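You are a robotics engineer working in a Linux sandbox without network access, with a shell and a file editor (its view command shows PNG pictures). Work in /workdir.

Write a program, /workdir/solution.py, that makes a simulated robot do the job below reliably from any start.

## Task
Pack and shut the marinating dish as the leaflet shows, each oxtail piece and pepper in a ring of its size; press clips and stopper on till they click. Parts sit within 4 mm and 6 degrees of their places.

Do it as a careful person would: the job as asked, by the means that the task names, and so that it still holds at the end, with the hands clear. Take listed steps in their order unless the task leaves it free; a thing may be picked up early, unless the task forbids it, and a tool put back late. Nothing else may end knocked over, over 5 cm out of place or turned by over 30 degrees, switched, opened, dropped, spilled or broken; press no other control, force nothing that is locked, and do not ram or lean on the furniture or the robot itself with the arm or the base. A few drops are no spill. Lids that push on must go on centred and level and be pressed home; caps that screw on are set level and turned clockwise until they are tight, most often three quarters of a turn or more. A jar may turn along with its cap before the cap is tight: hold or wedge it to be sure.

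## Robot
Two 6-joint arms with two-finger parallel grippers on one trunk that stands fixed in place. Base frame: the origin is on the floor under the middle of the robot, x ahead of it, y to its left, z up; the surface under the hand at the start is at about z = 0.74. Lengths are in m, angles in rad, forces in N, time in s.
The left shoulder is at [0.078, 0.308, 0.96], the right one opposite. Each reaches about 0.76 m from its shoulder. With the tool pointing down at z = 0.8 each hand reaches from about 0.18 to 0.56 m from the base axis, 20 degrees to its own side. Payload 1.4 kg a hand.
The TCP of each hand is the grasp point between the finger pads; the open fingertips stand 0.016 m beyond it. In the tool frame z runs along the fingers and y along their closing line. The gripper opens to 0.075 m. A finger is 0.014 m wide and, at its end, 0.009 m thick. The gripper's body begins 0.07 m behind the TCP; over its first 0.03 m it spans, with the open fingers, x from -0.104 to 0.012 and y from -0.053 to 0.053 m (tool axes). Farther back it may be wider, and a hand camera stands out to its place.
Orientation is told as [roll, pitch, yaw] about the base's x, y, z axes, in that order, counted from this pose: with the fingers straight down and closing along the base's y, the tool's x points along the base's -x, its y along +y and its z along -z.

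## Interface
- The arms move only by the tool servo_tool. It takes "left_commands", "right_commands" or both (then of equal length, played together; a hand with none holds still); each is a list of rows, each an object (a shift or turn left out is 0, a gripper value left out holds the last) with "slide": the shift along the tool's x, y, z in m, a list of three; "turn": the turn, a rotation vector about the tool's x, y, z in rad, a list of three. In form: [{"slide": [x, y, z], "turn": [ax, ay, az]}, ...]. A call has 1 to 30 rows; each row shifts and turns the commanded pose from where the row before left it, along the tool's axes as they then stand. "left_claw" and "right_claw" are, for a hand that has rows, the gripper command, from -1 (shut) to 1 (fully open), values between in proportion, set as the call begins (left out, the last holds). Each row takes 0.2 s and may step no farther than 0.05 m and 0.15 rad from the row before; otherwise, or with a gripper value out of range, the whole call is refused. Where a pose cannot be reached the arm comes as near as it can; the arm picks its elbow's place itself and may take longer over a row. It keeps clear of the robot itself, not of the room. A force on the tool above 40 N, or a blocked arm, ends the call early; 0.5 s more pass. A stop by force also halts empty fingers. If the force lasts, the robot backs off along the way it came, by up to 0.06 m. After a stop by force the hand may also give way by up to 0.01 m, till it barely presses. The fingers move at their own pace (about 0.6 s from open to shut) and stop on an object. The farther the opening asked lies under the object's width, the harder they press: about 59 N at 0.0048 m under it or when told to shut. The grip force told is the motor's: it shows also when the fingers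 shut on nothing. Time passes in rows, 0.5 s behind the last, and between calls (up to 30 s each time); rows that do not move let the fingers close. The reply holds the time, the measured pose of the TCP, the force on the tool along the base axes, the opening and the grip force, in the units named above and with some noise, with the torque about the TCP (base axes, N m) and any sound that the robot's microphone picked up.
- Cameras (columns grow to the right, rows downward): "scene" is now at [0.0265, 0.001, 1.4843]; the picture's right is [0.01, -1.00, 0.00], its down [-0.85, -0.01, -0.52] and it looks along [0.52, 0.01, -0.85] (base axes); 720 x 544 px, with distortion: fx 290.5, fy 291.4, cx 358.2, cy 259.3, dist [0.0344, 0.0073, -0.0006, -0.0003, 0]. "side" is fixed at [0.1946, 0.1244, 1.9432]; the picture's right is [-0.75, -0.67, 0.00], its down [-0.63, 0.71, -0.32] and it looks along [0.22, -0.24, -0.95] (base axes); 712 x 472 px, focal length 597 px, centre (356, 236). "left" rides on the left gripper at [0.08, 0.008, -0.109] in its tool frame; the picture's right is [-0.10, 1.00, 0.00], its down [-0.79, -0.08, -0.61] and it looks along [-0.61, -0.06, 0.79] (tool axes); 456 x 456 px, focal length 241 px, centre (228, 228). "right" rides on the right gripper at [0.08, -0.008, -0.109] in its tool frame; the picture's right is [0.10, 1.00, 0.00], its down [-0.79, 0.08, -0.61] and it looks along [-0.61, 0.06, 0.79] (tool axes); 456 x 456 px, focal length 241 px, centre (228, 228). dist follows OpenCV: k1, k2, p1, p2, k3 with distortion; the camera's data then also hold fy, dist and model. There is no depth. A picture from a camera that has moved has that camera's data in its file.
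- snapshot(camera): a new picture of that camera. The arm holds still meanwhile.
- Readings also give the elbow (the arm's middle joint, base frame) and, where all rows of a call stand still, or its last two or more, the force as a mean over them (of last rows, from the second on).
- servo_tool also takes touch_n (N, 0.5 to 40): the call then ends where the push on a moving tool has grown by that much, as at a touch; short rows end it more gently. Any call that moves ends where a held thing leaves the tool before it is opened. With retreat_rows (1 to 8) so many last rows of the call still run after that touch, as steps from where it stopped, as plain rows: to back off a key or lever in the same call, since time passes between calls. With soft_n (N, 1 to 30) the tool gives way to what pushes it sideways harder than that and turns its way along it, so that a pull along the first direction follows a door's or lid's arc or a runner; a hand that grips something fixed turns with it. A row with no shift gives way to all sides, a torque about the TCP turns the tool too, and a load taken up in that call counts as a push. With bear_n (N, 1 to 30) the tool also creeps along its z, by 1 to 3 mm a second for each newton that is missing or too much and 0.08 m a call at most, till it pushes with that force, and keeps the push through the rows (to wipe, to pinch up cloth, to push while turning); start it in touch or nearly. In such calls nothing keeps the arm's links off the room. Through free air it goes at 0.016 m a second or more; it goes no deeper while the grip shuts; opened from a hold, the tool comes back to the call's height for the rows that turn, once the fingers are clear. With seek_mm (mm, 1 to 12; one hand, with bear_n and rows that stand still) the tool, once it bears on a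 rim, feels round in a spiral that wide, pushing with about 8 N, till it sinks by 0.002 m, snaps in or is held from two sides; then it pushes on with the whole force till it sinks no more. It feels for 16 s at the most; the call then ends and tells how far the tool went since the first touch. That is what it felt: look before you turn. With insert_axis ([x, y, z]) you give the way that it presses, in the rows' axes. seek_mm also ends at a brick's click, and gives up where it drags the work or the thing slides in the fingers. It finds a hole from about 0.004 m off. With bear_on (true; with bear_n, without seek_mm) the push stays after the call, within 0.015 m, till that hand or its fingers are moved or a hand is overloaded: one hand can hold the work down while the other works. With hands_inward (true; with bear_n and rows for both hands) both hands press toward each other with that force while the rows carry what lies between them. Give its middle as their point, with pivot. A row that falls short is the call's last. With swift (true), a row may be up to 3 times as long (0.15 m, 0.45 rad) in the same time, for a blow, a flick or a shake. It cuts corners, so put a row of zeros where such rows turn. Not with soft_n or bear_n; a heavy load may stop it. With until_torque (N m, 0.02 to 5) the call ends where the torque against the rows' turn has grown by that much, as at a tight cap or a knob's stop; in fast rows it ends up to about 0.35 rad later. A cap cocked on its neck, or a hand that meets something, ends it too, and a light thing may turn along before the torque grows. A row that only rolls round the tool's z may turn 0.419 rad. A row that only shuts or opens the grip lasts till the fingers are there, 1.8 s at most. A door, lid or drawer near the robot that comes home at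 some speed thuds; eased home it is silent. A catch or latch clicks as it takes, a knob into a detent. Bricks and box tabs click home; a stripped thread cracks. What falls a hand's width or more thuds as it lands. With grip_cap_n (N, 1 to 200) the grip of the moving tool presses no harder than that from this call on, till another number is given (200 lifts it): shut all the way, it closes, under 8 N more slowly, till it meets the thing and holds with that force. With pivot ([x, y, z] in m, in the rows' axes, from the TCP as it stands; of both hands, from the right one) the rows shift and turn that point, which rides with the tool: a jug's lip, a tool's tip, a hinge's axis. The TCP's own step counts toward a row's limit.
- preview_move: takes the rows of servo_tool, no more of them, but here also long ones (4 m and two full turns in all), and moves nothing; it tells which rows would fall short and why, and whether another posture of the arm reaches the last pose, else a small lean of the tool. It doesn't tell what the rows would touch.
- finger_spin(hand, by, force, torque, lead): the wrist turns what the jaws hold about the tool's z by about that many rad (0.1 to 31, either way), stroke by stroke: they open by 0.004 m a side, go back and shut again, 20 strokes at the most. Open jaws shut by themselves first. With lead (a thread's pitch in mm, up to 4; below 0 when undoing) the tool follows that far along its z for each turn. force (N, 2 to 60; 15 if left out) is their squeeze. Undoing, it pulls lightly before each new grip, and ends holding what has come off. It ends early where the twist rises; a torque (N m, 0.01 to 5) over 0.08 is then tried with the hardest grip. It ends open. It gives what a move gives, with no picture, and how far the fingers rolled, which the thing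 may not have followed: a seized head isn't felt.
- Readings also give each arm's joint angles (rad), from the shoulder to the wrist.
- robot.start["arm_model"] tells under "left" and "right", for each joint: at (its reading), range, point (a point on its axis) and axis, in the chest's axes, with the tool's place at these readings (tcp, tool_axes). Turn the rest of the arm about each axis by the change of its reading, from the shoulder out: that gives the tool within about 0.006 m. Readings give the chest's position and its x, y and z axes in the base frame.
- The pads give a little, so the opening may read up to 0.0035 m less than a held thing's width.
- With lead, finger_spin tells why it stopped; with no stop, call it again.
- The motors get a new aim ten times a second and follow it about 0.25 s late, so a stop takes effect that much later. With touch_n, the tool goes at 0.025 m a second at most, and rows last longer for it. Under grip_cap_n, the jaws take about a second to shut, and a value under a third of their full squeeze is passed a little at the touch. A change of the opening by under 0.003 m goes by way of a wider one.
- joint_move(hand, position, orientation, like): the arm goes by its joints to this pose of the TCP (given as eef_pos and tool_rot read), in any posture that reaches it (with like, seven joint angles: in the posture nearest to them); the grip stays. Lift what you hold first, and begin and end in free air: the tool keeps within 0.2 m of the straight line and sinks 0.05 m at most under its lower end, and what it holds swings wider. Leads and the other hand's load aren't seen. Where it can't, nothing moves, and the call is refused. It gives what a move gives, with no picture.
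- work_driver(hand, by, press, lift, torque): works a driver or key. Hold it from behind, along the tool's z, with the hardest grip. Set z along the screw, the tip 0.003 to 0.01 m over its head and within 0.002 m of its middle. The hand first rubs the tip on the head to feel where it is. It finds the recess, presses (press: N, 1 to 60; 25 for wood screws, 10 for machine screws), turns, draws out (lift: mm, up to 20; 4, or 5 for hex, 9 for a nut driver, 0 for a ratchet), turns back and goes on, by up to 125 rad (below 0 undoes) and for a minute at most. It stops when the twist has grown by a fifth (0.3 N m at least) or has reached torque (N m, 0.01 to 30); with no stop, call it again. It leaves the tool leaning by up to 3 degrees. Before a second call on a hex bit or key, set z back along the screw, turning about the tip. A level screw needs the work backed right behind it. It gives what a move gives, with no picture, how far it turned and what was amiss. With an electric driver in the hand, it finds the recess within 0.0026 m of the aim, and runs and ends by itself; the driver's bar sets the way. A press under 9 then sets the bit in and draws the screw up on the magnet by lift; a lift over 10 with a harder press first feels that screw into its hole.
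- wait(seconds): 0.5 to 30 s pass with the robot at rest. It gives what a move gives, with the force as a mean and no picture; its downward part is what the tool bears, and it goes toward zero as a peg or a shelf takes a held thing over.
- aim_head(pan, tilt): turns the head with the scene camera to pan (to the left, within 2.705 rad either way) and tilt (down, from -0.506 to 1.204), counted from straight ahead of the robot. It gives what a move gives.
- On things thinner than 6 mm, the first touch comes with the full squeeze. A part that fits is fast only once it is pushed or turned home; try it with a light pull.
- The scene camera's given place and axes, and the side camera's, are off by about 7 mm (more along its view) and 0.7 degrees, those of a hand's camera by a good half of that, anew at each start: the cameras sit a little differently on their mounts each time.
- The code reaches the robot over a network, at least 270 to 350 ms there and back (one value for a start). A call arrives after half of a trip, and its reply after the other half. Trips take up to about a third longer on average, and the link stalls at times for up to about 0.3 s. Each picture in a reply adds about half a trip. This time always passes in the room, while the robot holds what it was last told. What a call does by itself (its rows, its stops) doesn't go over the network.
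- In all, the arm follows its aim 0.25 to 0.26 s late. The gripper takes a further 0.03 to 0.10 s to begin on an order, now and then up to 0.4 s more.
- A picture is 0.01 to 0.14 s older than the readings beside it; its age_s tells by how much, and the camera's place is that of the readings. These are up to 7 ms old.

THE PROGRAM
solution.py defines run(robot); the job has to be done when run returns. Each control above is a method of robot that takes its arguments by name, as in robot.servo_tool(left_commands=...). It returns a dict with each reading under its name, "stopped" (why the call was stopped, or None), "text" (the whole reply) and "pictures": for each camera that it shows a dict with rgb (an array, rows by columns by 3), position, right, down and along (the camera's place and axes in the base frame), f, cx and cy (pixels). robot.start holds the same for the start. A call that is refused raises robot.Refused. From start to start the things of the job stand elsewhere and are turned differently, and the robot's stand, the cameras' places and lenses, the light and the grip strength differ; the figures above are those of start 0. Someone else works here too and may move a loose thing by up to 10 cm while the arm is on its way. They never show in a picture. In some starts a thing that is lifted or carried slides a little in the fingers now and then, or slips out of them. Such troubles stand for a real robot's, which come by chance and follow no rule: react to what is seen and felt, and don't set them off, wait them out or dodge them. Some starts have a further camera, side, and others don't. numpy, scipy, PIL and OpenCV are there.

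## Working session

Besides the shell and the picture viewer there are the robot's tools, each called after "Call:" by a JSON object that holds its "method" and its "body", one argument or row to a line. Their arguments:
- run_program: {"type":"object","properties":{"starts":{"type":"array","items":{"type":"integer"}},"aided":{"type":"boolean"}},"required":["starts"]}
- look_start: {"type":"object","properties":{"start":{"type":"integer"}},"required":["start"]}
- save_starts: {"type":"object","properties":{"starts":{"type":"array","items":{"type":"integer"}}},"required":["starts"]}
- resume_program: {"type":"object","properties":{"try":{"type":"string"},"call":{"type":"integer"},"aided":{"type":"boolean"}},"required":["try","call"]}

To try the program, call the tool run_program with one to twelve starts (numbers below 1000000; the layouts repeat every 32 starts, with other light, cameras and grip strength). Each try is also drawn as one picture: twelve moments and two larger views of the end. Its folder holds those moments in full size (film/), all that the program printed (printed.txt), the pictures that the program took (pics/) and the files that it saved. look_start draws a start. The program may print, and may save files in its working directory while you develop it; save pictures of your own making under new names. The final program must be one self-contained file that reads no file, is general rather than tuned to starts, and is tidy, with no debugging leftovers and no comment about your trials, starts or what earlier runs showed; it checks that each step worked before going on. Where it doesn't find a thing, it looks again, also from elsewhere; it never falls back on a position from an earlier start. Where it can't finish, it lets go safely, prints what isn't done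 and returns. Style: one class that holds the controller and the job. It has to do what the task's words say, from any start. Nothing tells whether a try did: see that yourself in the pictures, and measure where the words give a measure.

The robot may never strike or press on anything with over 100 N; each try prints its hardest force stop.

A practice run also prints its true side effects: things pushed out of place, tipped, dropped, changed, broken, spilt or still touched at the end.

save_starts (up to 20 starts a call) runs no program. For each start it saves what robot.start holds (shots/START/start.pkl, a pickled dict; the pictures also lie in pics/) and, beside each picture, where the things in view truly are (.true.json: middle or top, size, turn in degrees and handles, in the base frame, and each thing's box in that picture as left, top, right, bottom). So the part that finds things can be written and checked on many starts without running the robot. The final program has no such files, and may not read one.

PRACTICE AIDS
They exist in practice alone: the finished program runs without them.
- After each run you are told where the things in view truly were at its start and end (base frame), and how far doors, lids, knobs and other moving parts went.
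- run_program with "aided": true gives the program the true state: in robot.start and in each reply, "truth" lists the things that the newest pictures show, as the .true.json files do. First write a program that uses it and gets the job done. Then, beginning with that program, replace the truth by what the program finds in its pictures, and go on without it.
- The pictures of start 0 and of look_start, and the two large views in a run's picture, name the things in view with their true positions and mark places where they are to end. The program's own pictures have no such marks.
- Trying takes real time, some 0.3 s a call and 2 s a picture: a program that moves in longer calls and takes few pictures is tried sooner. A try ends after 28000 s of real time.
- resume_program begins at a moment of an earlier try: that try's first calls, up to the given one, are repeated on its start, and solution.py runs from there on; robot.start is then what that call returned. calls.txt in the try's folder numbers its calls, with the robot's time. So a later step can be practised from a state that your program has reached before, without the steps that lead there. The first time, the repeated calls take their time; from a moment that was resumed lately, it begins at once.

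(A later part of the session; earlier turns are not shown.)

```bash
                self.lower(hand, arm.came_from, (0.015, -0.002))
                self.release(hand)

    def advance(self, kind, host, offsets, depth):
        """Make one move toward filling these seats; True once they are all filled."""
        filled = [thing.seat.offset for thing in self.all(kind) if thing.seat]
        if len(filled) == len(offsets):
            return True
        self.scan(OXTAIL if kind in OXTAIL else (kind,))
        self.one(kind)
        for hand, arm in self.arms.items():
            if not arm.calibrated and (hand == "left" or kind is not RACK):
                self.calibrate(hand)
        seats = [Site(self.one(host), offset, depth, True) for offset in offsets if not any(offset is f for f in filled)]
        if not self.loose(kind):
            raise Setback("a " + kind.name + " is not to be seen")
        carry = self.plan(self.loose(kind), seats)
        if not self.arms[carry.hand].calibrated:
            self.calibrate(carry.hand)
            return False
        self.park(OTHER[carry.hand])
        if self.take(carry):
            self.put(carry)
            self.confirm(carry)
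        return False

    def work(self, kind, host, offsets, depth):
        """Fill these seats; after a setback, free the hands, look afresh and go on. True if it worked."""
        setbacks, troubled = 0, False
        for _ in range(6 + 8 * len(offsets)):
            try:
                if troubled:
                    self.let_go()
                    self.survey()
                    troubled = False
                if self.advance(kind, host, offsets, depth):
                    return True
            except Setback as setback:
                print("Trying again:", setback)
                setbacks, troubled = setbacks + 1, True
                if setbacks > 4 + len(offsets):
                    break
        return False

    def run(self):
        self.call("aim_head", pan=-0.12, tilt=1.0)
        self.survey()
        left = [kind.name for kind, _, _, _ in STEPS]
        for kind, host, offsets, depth in STEPS:
            if not self.work(kind, host, offsets, depth):
                break
            left.remove(kind.name)
        self.let_go()
        for hand in SIDE:
            self.park(hand)
        print("Not done: " + ", ".join(left) if left else "The dish is packed and shut.")


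def run(robot):
    DishPacker(robot).run()
E
sed -i 's/^from dataclasses import dataclass, field/from dataclasses import dataclass, field, replace/; s/^from scipy.optimize import least_squares/from scipy.optimize import least_squares, linear_sum_assignment/; s/^SIDE = {"right": 1, "left": -1}/SIDE = {"right": 1, "left": -1}\nOTHER = {"right": "left", "left": "right"}/' src/a_geom.py
sed -i 's/^HOVER = 0.045/SPINS = turn(2, YAWS)\nEASY = 6.0          # a carry that costs more is weighed against two easier ones\nHOVER = 0.045/' src/c_robot.py
python build.py
cat > feas.py <<'E'
# offline: survey on stored scene pictures, then plan the whole job
from dv import *
S=pickle.load(open('scenes.pkl','rb'))
def tp(t):
    P=tpose(t);return P@turn(2,math.pi/2) if kindof(t) in (CLIP,LARGE,SMALL) else P
class R:
    def __init__(s,p): s.p=p;s.start=pickle.load(open('/workdir/shots/0/start.pkl','rb'))
    def snapshot(s,camera): return {'pictures':{'scene':s.p}}
class P(DishPacker):
    def park(s,h): pass
    def survey(s):
        if not hasattr(s,'v'): s.v=super().survey()
        return s.v
for n,p,T in S:
    if len(sys.argv)>2 and n[-2:] not in sys.argv[2:]: continue
    s=P(R(p));t0=time.time();s.survey();o=[]
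    for t in T:
        K=kindof(t);c=min(s.all(K),key=lambda a:apart(a.pose,tp(t)),default=None)
        if c is None or apart(c.pose,tp(t))>.032 or (K in(DISH,RACK,LID,CLIP) and abs(wrap(heading(c.pose)-heading(tp(t)),math.pi))>K.swing): o.append('BAD '+K.name)
    print(n[-2:],len(s.things),'%.1fs'%(time.time()-t0),*o,end=' ')
    if sys.argv[1]=='plan':
      for kind,host,offs,depth in STEPS:
        print('|',end='')
        for it in range(10):
            filled=[t.seat.offset for t in s.all(kind) if t.seat]
            seats=[Site(s.one(host),o,depth,True) for o in offs if not any(o is f for f in filled)]
            if not seats or not s.loose(kind): break
            try: c=s.plan(s.loose(kind),seats)
            except Setback:
                print('FAIL',kind.name,[t.pose[:2,3].round(2).tolist() for t in s.loose(kind)],end=' ')
                for t,q in zip(s.loose(kind),seats): t.seat=q;t.pose=q.pose()
                break
            print(f"{c.hand[0]}{'' if c.site.final else '>'}{c.cost:.1f}/{lean(c.grasp@DOWN)/DEG:.0f}",end=' ')
            c.thing.pose=c.site.pose()@c.spin
            if c.site.final: c.thing.seat=c.site
    print('%.0fs'%(time.time()-t0))
E
python feas.py survey
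```

```text
21 17 2.2s 2s
t6 17 1.9s 2s
11 17 1.8s 2s
12 16 1.8s BAD clip 2s
32 17 2.4s 2s
35 17 3.5s 4s
39 17 2.9s 3s
40 17 3.3s BAD lid 3s
42 17 3.3s 3s
47 17 3.2s 3s
48 17 3.2s 3s
49 17 3.5s 3s
56 17 3.5s 3s
62 17 3.4s 3s
```

```bash
cd /workdir/dev; wc -l src/*.py *.py; cat src/a_geom.py
```

```text
   154 src/a_geom.py
   363 src/b_vision.py
   364 src/c_robot.py
   171 src/d_survey.py
   372 src/e_job.py
    72 src/feas0.py
    79 base.py
     5 build.py
    18 carve.py
    56 dv.py
    36 feas.py
    89 geo.py
    27 geo2.py
    26 kin0.py
    25 lag.py
    23 mont.py
    71 p1.py
    31 p2.py
    13 p3.py
    87 p4.py
    50 p5.py
     6 p6.py
    18 pbase.py
    16 show.py
  1424 sol.py
    11 t1.py
    14 t10.py
    13 t11.py
    10 t12.py
     9 t13.py
    13 t14.py
     9 t15.py
    16 t16.py
    19 t17.py
    17 t18.py
    11 t19.py
    27 t2.py
    19 t20.py
    17 t3.py
    33 t4.py
    39 t5.py
    14 t6.py
    30 t7.py
    12 t8.py
    16 t9.py
    13 tab.py
    11 top.py
   117 vis.py
    16 wrap.py
  4102 total
"""Pack the marinating dish with rack, peppers and oxtail, then shut it with lid, clips and stopper."""
import math
from dataclasses import dataclass, field, replace

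import cv2
import numpy as np
from scipy.optimize import least_squares, linear_sum_assignment
from scipy.spatial.transform import Rotation

MM = 0.001
DEG = math.pi / 180
TABLE = 0.74
SIDE = {"right": 1, "left": -1}
OTHER = {"right": "left", "left": "right"}


# ---------------------------------------------------------------- poses (4 x 4 matrices)

def shift(x=0.0, y=0.0, z=0.0):
    pose = np.eye(4)
    pose[:3, 3] = x, y, z
    return pose


def turn(axis, angle):
    """Turn about axis 0, 1 or 2; an array of angles gives an array of poses."""
    angle = np.asarray(angle, float)
    pose = np.tile(np.eye(4), angle.shape + (1, 1))
    i, j = (axis + 1) % 3, (axis + 2) % 3
    pose[..., i, i] = pose[..., j, j] = np.cos(angle)
    pose[..., j, i] = np.sin(angle)
    pose[..., i, j] = -np.sin(angle)
    return pose


def upright(x, y, z, yaw=0.0):
    return shift(x, y, z) @ turn(2, yaw)


def step(twist):
    """The pose that a shift (first three numbers) and a rotation vector (last three) lead to."""
    pose = shift(*twist[:3])
    pose[:3, :3] = cv2.Rodrigues(np.array(twist[3:6], float))[0]
    return pose


def between(a, b):
    """The step from pose a to pose b, in the axes of a."""
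    pose = np.linalg.solve(a, b)
    return np.r_[pose[:3, 3], Rotation.from_matrix(pose[:3, :3]).as_rotvec()]


def apply(pose, points):
    return np.asarray(points) @ pose[:3, :3].T + pose[:3, 3]


def heading(pose):
    return math.atan2(pose[1, 0] - pose[0, 1], pose[0, 0] + pose[1, 1])


def lean(pose):
    return math.acos(min(1.0, max(-1.0, pose[2, 2])))


def apart(a, b):
    return math.hypot(a[0, 3] - b[0, 3], a[1, 3] - b[1, 3])


def wrap(angle, period=2 * math.pi):
    return (angle + period / 2) % period - period / 2


DOWN = np.diag([-1.0, 1.0, -1.0, 1.0])


# ---------------------------------------------------------------- the arms

SHOULDER = {"right": np.array([0.06, -0.3, 0.96]), "left": np.array([0.06, 0.3, 0.96])}
UPPER_ARM, FOREARM, CRANK, WRIST = 0.264, math.hypot(0.06, 0.245), math.atan2(0.06, 0.245), 0.074
FLANGE = np.array([0.044, 0.0, 0.1663])
LOWEST = np.array([-2.4, -1.536, CRANK, -1.536, -1.536, -2.059])
HIGHEST = np.array([2.4, 2.059, 3.054, 1.536, 1.536, 2.059])


def forward(hand, q):
    return (upright(*SHOULDER[hand], q[0]) @ shift(0.02) @ turn(1, q[1]) @ shift(z=UPPER_ARM) @ turn(1, q[2])
            @ shift(-0.06, 0, 0.245) @ turn(1, q[3]) @ shift(z=WRIST) @ turn(0, q[4]) @ turn(2, q[5]) @ shift(*FLANGE))


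def inverse(hand, pose):
    """Joint angles for one tool pose or an array of them; a pose too far away gives a straight elbow."""
    axes = pose[..., :3, :3]
    wrist = pose[..., :3, 3] - axes @ FLANGE - SHOULDER[hand]
    swing = np.arctan2(wrist[..., 1], wrist[..., 0])
    m = turn(2, -swing)[..., :3, :3] @ axes
    pitch = np.arctan2(m[..., 0, 2], m[..., 2, 2]) % (2 * math.pi)
    out = np.hypot(wrist[..., 0], wrist[..., 1]) - 0.02 - WRIST * np.sin(pitch)
    up = wrist[..., 2] - WRIST * np.cos(pitch)
    bend = np.arccos(np.clip((out ** 2 + up ** 2 - UPPER_ARM ** 2 - FOREARM ** 2) / (2 * UPPER_ARM * FOREARM), -1, 1))
    raised = np.arctan2(out, up) - np.arctan2(FOREARM * np.sin(bend), UPPER_ARM + FOREARM * np.cos(bend))
    return np.stack([swing, raised, bend + CRANK, pitch - raised - bend - CRANK,
                     np.arcsin(np.clip(-m[..., 1, 2], -1, 1)), np.arctan2(m[..., 1, 0], m[..., 1, 1])], -1)


def gripper_outline():
    """Points on the edges of the shut gripper, and for each the way in which it moves as the jaws open."""
    def line(a, b, spacing):
        return np.linspace(a, b, int(np.linalg.norm(np.subtract(a, b)) / spacing) + 2)

    steps = [(16, -7, 7, 9.5, 4.5), (4.5, -34, 7, 10, 4.5), (-13, -54, 8, 18, 5), (-32.5, -104, 12, 20, 8)]
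    finger = np.vstack([np.vstack([line((fin, y, z), (back, y, z), spacing) for y in (0, thick)]
                                  + [[(x, thick / 2, z) for x in (fin, back)]]
                                  + [[(x, y, z - 9) for x in (fin, back) for y in (0, thick)]])
                        for z, fin, back, thick, spacing in steps])
    body = [line((x, -53, z), (x, 53, z), 18) for x in (-104, 12) for z in (-62, -100)]
    body += [line((-104, y, -62), (12, y, -62), 18) for y in (-53, 53)]
    body += [line((12, y, -102), (66, y, -102), 14) for y in (-14, 14)]
    body += [line((x, -22, z), (x, 22, z), 15) for x, z in ((62, -104), (82, -92), (100, -108), (98, -132))]
    body = np.vstack(body)
    points = np.vstack([finger, finger * (1, -1, 1), body]) * MM
    return points, np.outer(np.repeat([0.5, -0.5, 0.0], [len(finger), len(finger), len(body)]), (0, 1, 0))


GRIPPER, GRIPPER_OPENS = gripper_outline()
FINGER = np.array([(x, y, z) for z, fin, back, thick in ((16, -7, 7, 9), (-24, -37, 9, 14), (-54, -104, 12, 17))
                   for x in (fin, back) for y in (0, thick)]) * MM     # as the camera sees it, level by level
WIDEST = 0.075
PINCH = 0.010       # how far beyond the TCP the pads hold a part


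@dataclass
class Block:
    """An obstacle: a box about the origin of its pose, with rounded upright edges."""
    pose: np.ndarray
    half: np.ndarray
    corner: float = 0.0

    def distance(self, points):
        over = np.abs((points - self.pose[:3, 3]) @ self.pose[:3, :3]) - self.half
        x, y, z = over[..., 0] + self.corner, over[..., 1] + self.corner, over[..., 2]
        flat = np.hypot(np.maximum(x, 0), np.maximum(y, 0)) + np.minimum(np.maximum(x, y), 0) - self.corner
        return np.hypot(np.maximum(flat, 0), np.maximum(z, 0)) + np.minimum(np.maximum(flat, z), 0)


def clearance(points, blocks):
    """For each row of points, the least distance to the table and to the blocks."""
    least = points[..., 2].min(-1) - TABLE
    cloud = points.reshape(-1, 3)
    middle = (cloud.min(0) + cloud.max(0)) / 2
    radius = np.linalg.norm(cloud.max(0) - middle)
    for block in blocks:
        if block.distance(middle) < radius + 0.02:
            least = np.minimum(least, block.distance(points).min(-1))
    return least
```

```bash
cd /workdir/dev; cat src/b_vision.py
```

```text
# ---------------------------------------------------------------- the parts (sizes in mm, origin under the middle)

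def box(x, y, half_x, half_y, low, high):
    return np.array([(x + a * half_x, y + b * half_y, z) for a in (1, -1) for b in (1, -1) for z in (low, high)]) * MM


def lathe(*profile, x=0.0, y=0.0, stretch=1.0):
    """The corners of a round solid from (radius, height) pairs; stretch makes it longer along y."""
    t = np.arange(28) * 2 * math.pi / 28
    return np.vstack([np.c_[x + r * np.cos(t), y + stretch * r * np.sin(t), np.full(28, z)] for r, z in profile]) * MM


def fourfold(x, y):
    return [(a * x, b * y) for a in (1, -1) for b in (1, -1)]


@dataclass(eq=False)
class Grip:
    turns: tuple            # ways in which the hand may face, in 24ths of a turn from the part's x
    width: float
    height: float
    cost: float = 0.0


@dataclass(eq=False)
class Kind:
    name: str
    layers: list            # (colour, least step of that colour at an edge, convex solids that show it)
    bulk: list              # (x, y, half x, half y, low, high, corner radius) of the room it takes
    patch: tuple = None     # (colour, its height, its length, its width) as seen from above
    grips: tuple = ()
    turns: tuple = (0, 12)  # turns that leave it as well placed, in 24ths
    swing: float = 6 * DEG  # how far its heading may be off in the head's picture
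    force: float = 200.0
    holes: np.ndarray = None


ANY = tuple(range(24))
ALONG = (23, 0, 1, 11, 12, 13)
FLOOR, RIM, PLATE, LID_UNDER, LID_TOP, KNOB_TOP = 6, 60, 7, 8, 12, 34
PEPPER_RINGS, SMALL_RINGS, LARGE_RINGS = [(36, 0), (-36, 0)], [(0, 44), (0, -44)], fourfold(76, 38)
TABS = fourfold(139.5, 38)

DISH = Kind(
    "dish",
    [("glass", 0.06, [np.vstack([lathe((7, 0), (7, RIM), x=x, y=y) for x, y in fourfold(118, 75)])]
      + [box(x, y, 15, 13.5, 54, RIM) for x, y in fourfold(138, 38)])],
    [(a * 124, 0, 3, 82, 0, RIM, 0) for a in (1, -1)] + [(0, a * 81, 125, 3, 0, RIM, 0) for a in (1, -1)]
    + [(x, y, 14, 14, 0, RIM, 0) for x, y in TABS])
RACK = Kind(
    "rack",
    [("teal", 0.12, [box(0, 0, 117.5, 74.5, PLATE - 3, PLATE), box(0, 0, 12, 5, PLATE, 42)]
      + [lathe((radius, PLATE), (radius, PLATE + 8), x=x, y=y)
         for radius, rings in ((28, SMALL_RINGS), (34.5, LARGE_RINGS)) for x, y in rings])],
    [(0, 0, 117.5, 74.5, 0, PLATE + 8, 0), (0, 0, 12, 5, 0, 42, 0)], ("teal", PLATE, 237, 152),
    (Grip((0, 12), 10, 31), Grip((6, 18), 24, 31, 0.3)),
    holes=np.array([(x + r * math.cos(k * 60 * DEG), y + r * math.sin(k * 60 * DEG), PLATE - 0.2)
                    for x, y in SMALL_RINGS + LARGE_RINGS for k, r in enumerate([13] * 6 + [0])]
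                   + [(x, y, PLATE - 0.2) for x, y in PEPPER_RINGS]) * MM)
LID = Kind(
    "lid",
    [("teal", 0.10, [lathe((20, LID_TOP), (20, KNOB_TOP))]
      + [box(x + a * 11, y, 1.5, 11.5, LID_TOP, LID_TOP + 3) for x, y in TABS for a in (1, -1)]),
     ("teal", 0.04, [box(a * 117.5, 0, 2, 68, 1, LID_UNDER) for a in (1, -1)]
      + [box(0, a * 74.5, 111, 2, 1, LID_UNDER) for a in (1, -1)]),
     ("glass", 0.03, [box(0, 0, 125, 82, LID_UNDER, LID_TOP)]
      + [box(x, y, 15, 14, LID_UNDER, LID_TOP) for x, y in fourfold(138, 38)])],
    [(0, 0, 125, 82, 0, LID_TOP, 0), (0, 0, 20, 20, 0, KNOB_TOP, 20)] + [(x, y, 14, 14, 0, 15, 0) for x, y in TABS],
    ("teal", 23, 52, 40), (Grip(ANY, 40, 24),))
TRAY = Kind(
    "tray", [("glass", 0.08, [np.vstack([lathe((4, 0), (15, 12), (15, 14), x=x, y=y) for x, y in fourfold(104, 61)])])],
    [(a * 115, 0, 4, 76, 0, 17, 0) for a in (1, -1)] + [(0, a * 72, 119, 4, 0, 17, 0) for a in (1, -1)],
    ("white", 10, 238, 152))
PEPPER = Kind(
    "pepper", [("orange", 0.15, [lathe((9, 0), (13.5, 9), (15, 20), (12, 26), (6, 28))])],
    [(0, 0, 15.5, 15.5, 0, 32, 15.5)], ("orange", 16, 33, 28), (Grip(ANY, 31, 19),), ANY, 0.0, 20)
SMALL = Kind(
    "small oxtail", [("curry", 0.1, [lathe((19, 31), (17, 33), stretch=0.9)])],
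    [(0, 0, 21.5, 19.5, 0, 35, 18)], ("curry", 32, 38, 34),
    (Grip(ALONG, 41, 22), Grip(ANY, 44, 22, 0.3)), ANY, 60 * DEG, 25)
LARGE = Kind(
    "large oxtail", [("curry", 0.1, [lathe((26, 31), (24, 33), stretch=0.78)])],
    [(0, 0, 28, 23.5, 0, 35, 23)], ("curry", 32, 52, 41),
    (Grip(ALONG, 48, 22), Grip(ANY, 55, 22, 0.7)), ANY, 36 * DEG, 25)
CLIP = Kind(
    "clip", [("blue", 0.2, [box(0, 0, 18.5, 8, 16, 23)] + [box(a * 17, 0, 1.5, 8, 0, 23) for a in (1, -1)])],
    [(0, 0, 18.5, 8, 0, 23, 0)], ("blue", 16, 41, 21), (Grip((6, 18), 37, 17), Grip((0, 12), 16, 17, 0.5)),
    swing=24 * DEG)
STOPPER = Kind(
    "stopper", [("red", 0.15, [lathe((11, 12.5), (11, 25)), lathe((5.5, 0), (5.5, 12.5))])],
    [(0, 0, 11, 11, 0, 25, 11)], ("red", 18, 26, 21), (Grip(ANY, 22, 21),), ANY, 0.0)
OXTAIL = (SMALL, LARGE)
FOOD = (PEPPER,) + OXTAIL

# The leaflet's steps in order: the part, the part that takes it, its seats on that, and how deep it sinks into them.
STEPS = [(RACK, DISH, [shift(z=FLOOR * MM)], (RIM - FLOOR) * MM)]
STEPS += [(kind, RACK, [shift(x * MM, y * MM, PLATE * MM) for x, y in rings], (RIM - FLOOR - PLATE) * MM)
          for kind, rings in zip(FOOD, (PEPPER_RINGS, SMALL_RINGS, LARGE_RINGS))]
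STEPS += [(LID, DISH, [shift(z=(RIM - LID_UNDER) * MM)], LID_UNDER * MM),
          (CLIP, LID, [upright(x * MM, y * MM, -4 * MM, 90 * DEG) for x, y in TABS], 16 * MM),
          (STOPPER, LID, [shift(z=21.5 * MM)], 12.5 * MM)]
COUNT = {DISH: 1, TRAY: 1, **{kind: len(seats) for kind, _, seats, _ in STEPS}}


# ---------------------------------------------------------------- pictures

CELL = 0.002
CHART = np.dstack(np.meshgrid(np.arange(0.1, 1.0, CELL), np.arange(-0.9, 0.9, CELL), 0.0))


class View:
    """A picture without distortion, the pose of its camera, and the pixels that the hand hides."""

    def __init__(self, picture, camera):
        self.camera, self.focal = camera, picture["f"]
        self.rgb = picture["rgb"]
        self.centre = np.array([picture["cx"], picture["cy"]]) - 0.5
        if "dist" in picture:
            lens = np.array([[self.focal, 0, self.centre[0]], [0, picture["fy"], self.centre[1]], [0, 0, 1]])
            ideal = lens.copy()
            ideal[1, 1] = self.focal
            self.rgb = cv2.undistort(self.rgb, lens, np.asarray(picture["dist"]), None, ideal)
        self.smooth = cv2.GaussianBlur(self.rgb.astype(np.float32), (0, 0), 0.6) + 6
        self.hues = np.moveaxis(3 * self.smooth / self.smooth.sum(-1, keepdims=True), -1, 0)
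        self.hidden = np.ones(self.rgb.shape[:2], np.uint8)
        self.hidden[3:-3, 3:-3] = 0
        self.maps = {}

    def local(self, points):
        return (points - self.camera[:3, 3]) @ self.camera[:3, :3]

    def pixels(self, points):
        local = self.local(points)
        return local[..., :2] / np.maximum(local[..., 2:], 0.005) * self.focal + self.centre

    def on_level(self, pixels, height):
        pixels = np.asarray(pixels, float)
        rays = np.dstack([(np.atleast_2d(pixels)[None] - self.centre) / self.focal, [[1.0] * len(np.atleast_2d(pixels))]])
        rays = rays[0] @ self.camera[:3, :3].T
        points = self.camera[:3, 3] + rays * (height - self.camera[2, 3]) / np.minimum(rays[:, 2:], -0.02)
        return points.reshape(pixels.shape[:-1] + (3,))

    def hide(self, points):
        """Mark the pixels that the hull of these points covers."""
        hull = cv2.convexHull(np.clip(self.pixels(points), -4000, 4000).astype(np.int32))
        cv2.fillConvexPoly(self.hidden, hull, 1)
        cv2.polylines(self.hidden, [hull], True, 1, 3)

    def shows(self, pixels):
        col, row = (np.clip(np.rint(pixels[..., k]), 0, self.hidden.shape[1 - k] - 1).astype(int) for k in (0, 1))
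        return self.hidden[row, col] == 0

    def colour(self, name):
        """How much of that colour each pixel has, whatever its brightness."""
        if name not in self.maps:
            r, g, b = self.hues
            self.maps[name] = {"teal": (g + b) / 2 - r, "glass": np.minimum(b - r, 0.1), "blue": np.maximum(b - g, 0),
                               "red": r - 2 * g + b, "orange": np.maximum(r - 1.5 * g, 0), "curry": g - b}[name]
        return self.maps[name]

    def chart(self, name, height):
        """From above, the cells of CHART at that height which have that colour and no other."""
        r, g, b = self.hues
        wood = np.median(self.smooth[(r - b > 0.45) & (g > b)], 0)
        grey = np.minimum(0.55 - np.abs(r - b) / (3 * (wood[0] - wood[2]) / wood.sum()), 0.25 - np.abs(r - g))
        tests = {"teal": (g - r - 0.3, b - r - 0.25, 0.2 + g - b), "blue": (b - g - 0.24,),
                 "red": (r - 2 * g + b - 0.65, 0.22 + b - g), "orange": (r - 1.5 * g - 0.28, g - b - 0.22),
                 "curry": (g - b - 0.46, r - g - 0.2, 0.45 + 1.5 * g - r), "grey": (grey,),
                 "white": (grey, self.smooth[..., 2] / wood[2] - 1.5), "wood": (-grey, 0.62 + b - g, g - b - 0.1, 0.75 + g - r, r - g)}
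        pixels = self.pixels(CHART + (0, 0, height))
        return ((sample(np.minimum.reduce(tests[name]), pixels) > 0) & self.shows(pixels)).astype(np.uint8)

    def holes(self):
        """The middles of the small spots that are not teal and have teal all round."""
        if "holes" not in self.maps:
            teal = self.smooth[..., 1:].mean(-1) - self.smooth[..., 0]
            around = cv2.morphologyEx(teal, cv2.MORPH_CLOSE, cv2.getStructuringElement(cv2.MORPH_ELLIPSE, (19, 19)))
            depth = (around - teal) / np.maximum(around, 15) * (around > 15)
            _, labels, stats, _ = cv2.connectedComponentsWithStats((depth > 0.38).astype(np.uint8))
            spots = []
            for label, (x, y, w, h, area) in enumerate(stats):
                if label and 4 <= area <= 260 and max(w, h) <= 20 and area >= 0.5 * w * h and min(x, y) > 0:
                    window = np.s_[y - 1:y + h + 1, x - 1:x + w + 1]
                    near = cv2.dilate((labels[window] == label).astype(np.uint8), np.ones((3, 3)))
                    m = cv2.moments(np.clip((depth[window] - 0.15) / 0.45, 0, 1) * near)
                    if depth[window].max() > 0.6:
                        spots.append((x - 1 + m["m10"] / m["m00"], y - 1 + m["m01"] / m["m00"]))
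            self.maps["holes"] = np.array(spots).reshape(-1, 2)
        return self.maps["holes"]


def sample(image, pixels):
    flat = pixels.reshape(-1, pixels.shape[-2], 2).astype(np.float32)
    return cv2.remap(image, flat, None, cv2.INTER_LINEAR, borderMode=cv2.BORDER_REPLICATE).reshape(pixels.shape[:-1])


def patches(kind, view, foot):
    """Where patches lie that could be this part, standing at that height: (how unlike, size, pose), best first."""
    colour, height, length, width = kind.patch
    cells = view.chart(colour, foot + height * MM)
    disc = cv2.getStructuringElement(cv2.MORPH_ELLIPSE, (9, 9) if colour in ("teal", "white") else (3, 3))
    cells = cv2.morphologyEx(cells, cv2.MORPH_CLOSE, np.ones((3, 3)))
    cv2.drawContours(cells, cv2.findContours(cells, cv2.RETR_EXTERNAL, cv2.CHAIN_APPROX_SIMPLE)[0], -1, 1, cv2.FILLED)
    found = []
    for contour in cv2.findContours(cv2.morphologyEx(cells, cv2.MORPH_OPEN, disc), cv2.RETR_EXTERNAL, cv2.CHAIN_APPROX_SIMPLE)[0]:
        m = cv2.moments(cv2.convexHull(contour))
        if m["m00"] > 4:
            spread, axes = np.linalg.eigh(np.array([[m["mu20"], m["mu11"]], [m["mu11"], m["mu02"]]]) / m["m00"])
            sides = np.sqrt(spread[::-1]) * (3.5 if length > 100 else 4) * CELL + CELL
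            unlike = np.linalg.norm(np.log(sides / (length * MM, width * MM)))
            x, y = CHART[0, 0, :2] + np.array([m["m10"], m["m01"]]) / m["m00"] * CELL
            found.append((unlike, math.sqrt(sides.prod()), upright(x, y, foot, math.atan2(axes[1, 1], axes[0, 1]))))
    return sorted(found, key=lambda entry: entry[0])


def leaflet_feet(view):
    """The middles of the lower edges of the leaflets: long edges with the table before them and paper behind."""
    grey = view.chart("grey", TABLE).astype(np.float32)

    def band(near, far):
        return cv2.blur(np.roll(grey, -round((near + far) / 2 / CELL), 1), (round((far - near) / CELL), round(0.42 / CELL)))

    score = np.minimum(band(0.002, 0.014) - band(-0.014, -0.002), 1.4 * band(0.18, 0.24)) * (CHART[..., 0] > 0.45)
    feet = []
    while score.max() > 0.55:
        foot = CHART[np.unravel_index(score.argmax(), score.shape)] + (0, 0, TABLE)
        score[np.abs(CHART[..., 1] - foot[1]) < 0.4] = 0
        feet.append(foot)
    return feet


def outline(solids, pose, view, spacing=2.5):
    """Points on the outline of these solids: in the part's frame, as pixels, and the way out of the outline."""
    found, hulls = [], []
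    for solid in solids:
        depth = view.local(apply(pose, solid))[:, 2]
        if depth.min() < 0.01:
            continue
        corners = view.pixels(apply(pose, solid))
        a = cv2.convexHull(corners.astype(np.float32), returnPoints=False)[:, 0]
        b = np.roll(a, -1)
        along = corners[b] - corners[a]
        length = np.linalg.norm(along, axis=1) + 1e-9
        normal = np.c_[along[:, 1], -along[:, 0]] / length[:, None]
        ends = np.r_[0, np.cumsum(length)]
        at = np.arange(spacing / 2, ends[-1], max(spacing, ends[-1] / 600))
        edge = np.searchsorted(ends, at) - 1
        t = ((at - ends[edge]) / length[edge])[:, None]
        w = t * depth[a[edge], None] / (t * depth[a[edge], None] + (1 - t) * depth[b[edge], None])
        found.append(np.c_[solid[a[edge]] * (1 - w) + solid[b[edge]] * w, corners[a[edge]] + along[edge] * t,
                           normal[edge], np.full(len(at), len(hulls))])
        hulls.append((normal, (corners[a] * normal).sum(1)))
    found = np.vstack(found + [np.zeros((0, 8))])
    for index, (normal, offset) in enumerate(hulls):
        outside = ((found[:, 3:5] + 1.5 * found[:, 5:7]) @ normal.T - offset).max(1) > 0
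        found = found[outside | (found[:, 7] == index)]
    return found[:, :3], found[:, 3:5], found[:, 5:7]


def edges(image, pixels, normals, reach):
    """Along each normal, where the colour falls off most steeply, and by how much."""
    t = np.arange(-reach - 1, reach + 1.01, 0.5)
    profile = sample(image, pixels[:, None] + normals[:, None] * t[:, None])
    fall, t, rows = profile[:, :-4] - profile[:, 4:], t[2:-2], np.arange(len(pixels))
    peak = (fall[:, 1:-1] >= fall[:, :-2]) & (fall[:, 1:-1] > fall[:, 2:])
    best = 1 + (peak * fall[:, 1:-1] * np.exp(-0.5 * (t[1:-1] / reach) ** 2)).argmax(1)
    before, top, after = fall[rows, best - 1], fall[rows, best], fall[rows, best + 1]
    fine = np.clip(0.5 * (before - after) / np.minimum(before - 2 * top + after, -1e-6), -1, 1)
    return t[best] + 0.5 * fine, top * peak[rows, best - 1]


def search(kind, view, guess, span, yaws, pitch):
    """The shift (up to span, in steps of pitch) and turn of the guess whose outline the picture bears out best."""
    ticks = np.arange(-round(span / pitch), round(span / pitch) + 1) * pitch
    shifts = np.array([(x, y, 0.0) for x in ticks for y in ticks])
    blur = max(1.0, 0.5 * pitch * view.focal / np.linalg.norm(guess[:3, 3] - view.camera[:3, 3]))
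    images = [cv2.GaussianBlur(view.colour(colour), (0, 0), 0.7 * blur) for colour, _, _ in kind.layers]
    best, best_score = guess, -np.inf
    for yaw in yaws:
        pose = guess @ turn(2, yaw)
        total, seen, count = np.zeros(len(shifts)), np.zeros(len(shifts)), 0
        for image, (_, least, solids) in zip(images, kind.layers):
            points, _, normals = outline(solids, pose, view)
            every = len(points) // 100 + 1
            points, normals = apply(pose, points[::every]), normals[::every] * 1.3 * blur
            for first in range(0, len(shifts) if len(points) else 0, 4000):
                part = np.s_[first:first + 4000]
                pixels = view.pixels(points + shifts[part, None])
                shown = view.shows(pixels)
                fall = sample(image, pixels - normals) - sample(image, pixels + normals)
                total[part] += (np.tanh(fall / (2.5 * least)) * shown).sum(1)
                seen[part] += shown.sum(1)
            count += len(points)
        score = total / (0.6 * seen + 0.4 * count + 1)
        if score.max() > best_score:
            best, best_score = shift(*shifts[score.argmax()]) @ pose, score.max()
    return best, best_score


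@dataclass
class Sight:
    pose: np.ndarray
    weight: np.ndarray      # what the picture alone tells of the pose: the inverse of its covariance
    support: float          # the share of the outline in view that has an edge on it
    seen: float             # the share of the outline that is in view
    holes: int


def fit(kind, view, guess, spread, reaches=(8, 5, 3, 2), start=None):
    """Fit the pose to the picture; spread is how far the guess may be off, along and about its axes."""
    prior = np.zeros((7, 7))
    prior[:6, :6] = np.diag(np.asarray(spread) ** -2.0) if np.ndim(spread) == 1 else np.linalg.inv(spread)
    prior[6, 6] = 0.5 ** -2                 # the seventh unknown: how many pixels blur adds to every outline
    pose, fat = guess if start is None else start, 0.0
    for reach in reaches:
        marks, in_view, in_all = [np.zeros((0, 8))], 0, 1
        for colour, least, solids in kind.layers:
            points, pixels, normals = outline(solids, pose, view)
            shown = view.shows(pixels) & view.shows(pixels + 2 * normals) & view.shows(pixels - 2 * normals)
            in_view, in_all = in_view + shown.sum(), in_all + len(shown)
            if shown.any():
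                points, pixels, normals = points[shown], pixels[shown], normals[shown]
                offset, fall = edges(view.colour(colour), pixels, normals, reach)
                pixels = pixels + normals * offset[:, None]
                marks.append(np.c_[points, pixels, normals, np.ones(len(points))][(fall > least) & view.shows(pixels)])
        if kind.holes is not None and reach <= 5 and len(view.holes()):
            gaps = np.linalg.norm(view.holes()[:, None] - view.pixels(apply(pose, kind.holes)), axis=2)
            close = gaps.min(1) < min(reach, 3.5)
            for axis in np.eye(2) * 4:
                marks.append(np.c_[kind.holes[gaps.argmin(1)], view.holes(), np.tile([*axis, 0], (len(gaps), 1))][close])
        points, pixels, normals, is_edge = np.split(np.vstack(marks), [3, 5, 7], axis=1)
        for _ in range(4):
            local = view.local(apply(pose, points))
            miss = ((view.pixels(apply(pose, points)) - pixels) * normals).sum(1) + fat * is_edge[:, 0]
            pull = np.c_[normals, -(normals * local[:, :2]).sum(1) / local[:, 2]] * view.focal / local[:, 2:]
            pull = pull @ view.camera[:3, :3].T @ pose[:3, :3]
            slope = np.c_[pull, np.cross(points, pull), is_edge]
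            trust = 0.5 / (1 + (miss / np.linalg.norm(normals, axis=1) / (0.35 * reach)) ** 2)
            weight = slope.T @ (slope * trust[:, None])
            change = -np.linalg.solve(weight + prior, slope.T @ (trust * miss) + prior @ np.r_[between(guess, pose), fat])
            pose, fat = pose @ step(change), fat + change[6]
    weight = weight[:6, :6] - np.outer(weight[:6, 6], weight[6, :6]) / (weight[6, 6] + prior[6, 6])
    good = np.abs(miss) < 0.75 * reach * np.linalg.norm(normals, axis=1)
    on_edge = is_edge[:, 0] > 0
    return Sight(pose, weight, (good & on_edge).sum() / max(in_view, 12), in_view / in_all, (good & ~on_edge).sum() // 2)


def fingertips(pictures):
    """The pixels of the two open fingertips, from pictures with different backgrounds."""
    stack = np.stack([cv2.GaussianBlur(rgb[150:270].astype(np.float32), (0, 0), 0.7) for rgb in pictures])
    vivid = cv2.resize(np.median(2 * stack.max(-1) - stack.min(-1), 0), None, fx=4, fy=4, interpolation=cv2.INTER_CUBIC)
    tips = []
    for left in (100, 234):
        half = vivid[:, 4 * left:4 * (left + 122)]
        dark, bright = np.percentile(half[320:], 15), np.median(half[80:240])
        labels = cv2.connectedComponents((half < 0.55 * dark + 0.45 * bright).astype(np.uint8))[1]
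        rows, cols = np.nonzero(labels == 1 + np.bincount(labels[400:].ravel(), minlength=2)[1:].argmax())
        if not len(rows):
            return None
        tips.append((left + (cols[rows < rows.min() + 14].mean() - 1.5) / 4, 150 + (rows.min() - 2) / 4))
    return np.array(tips)
```

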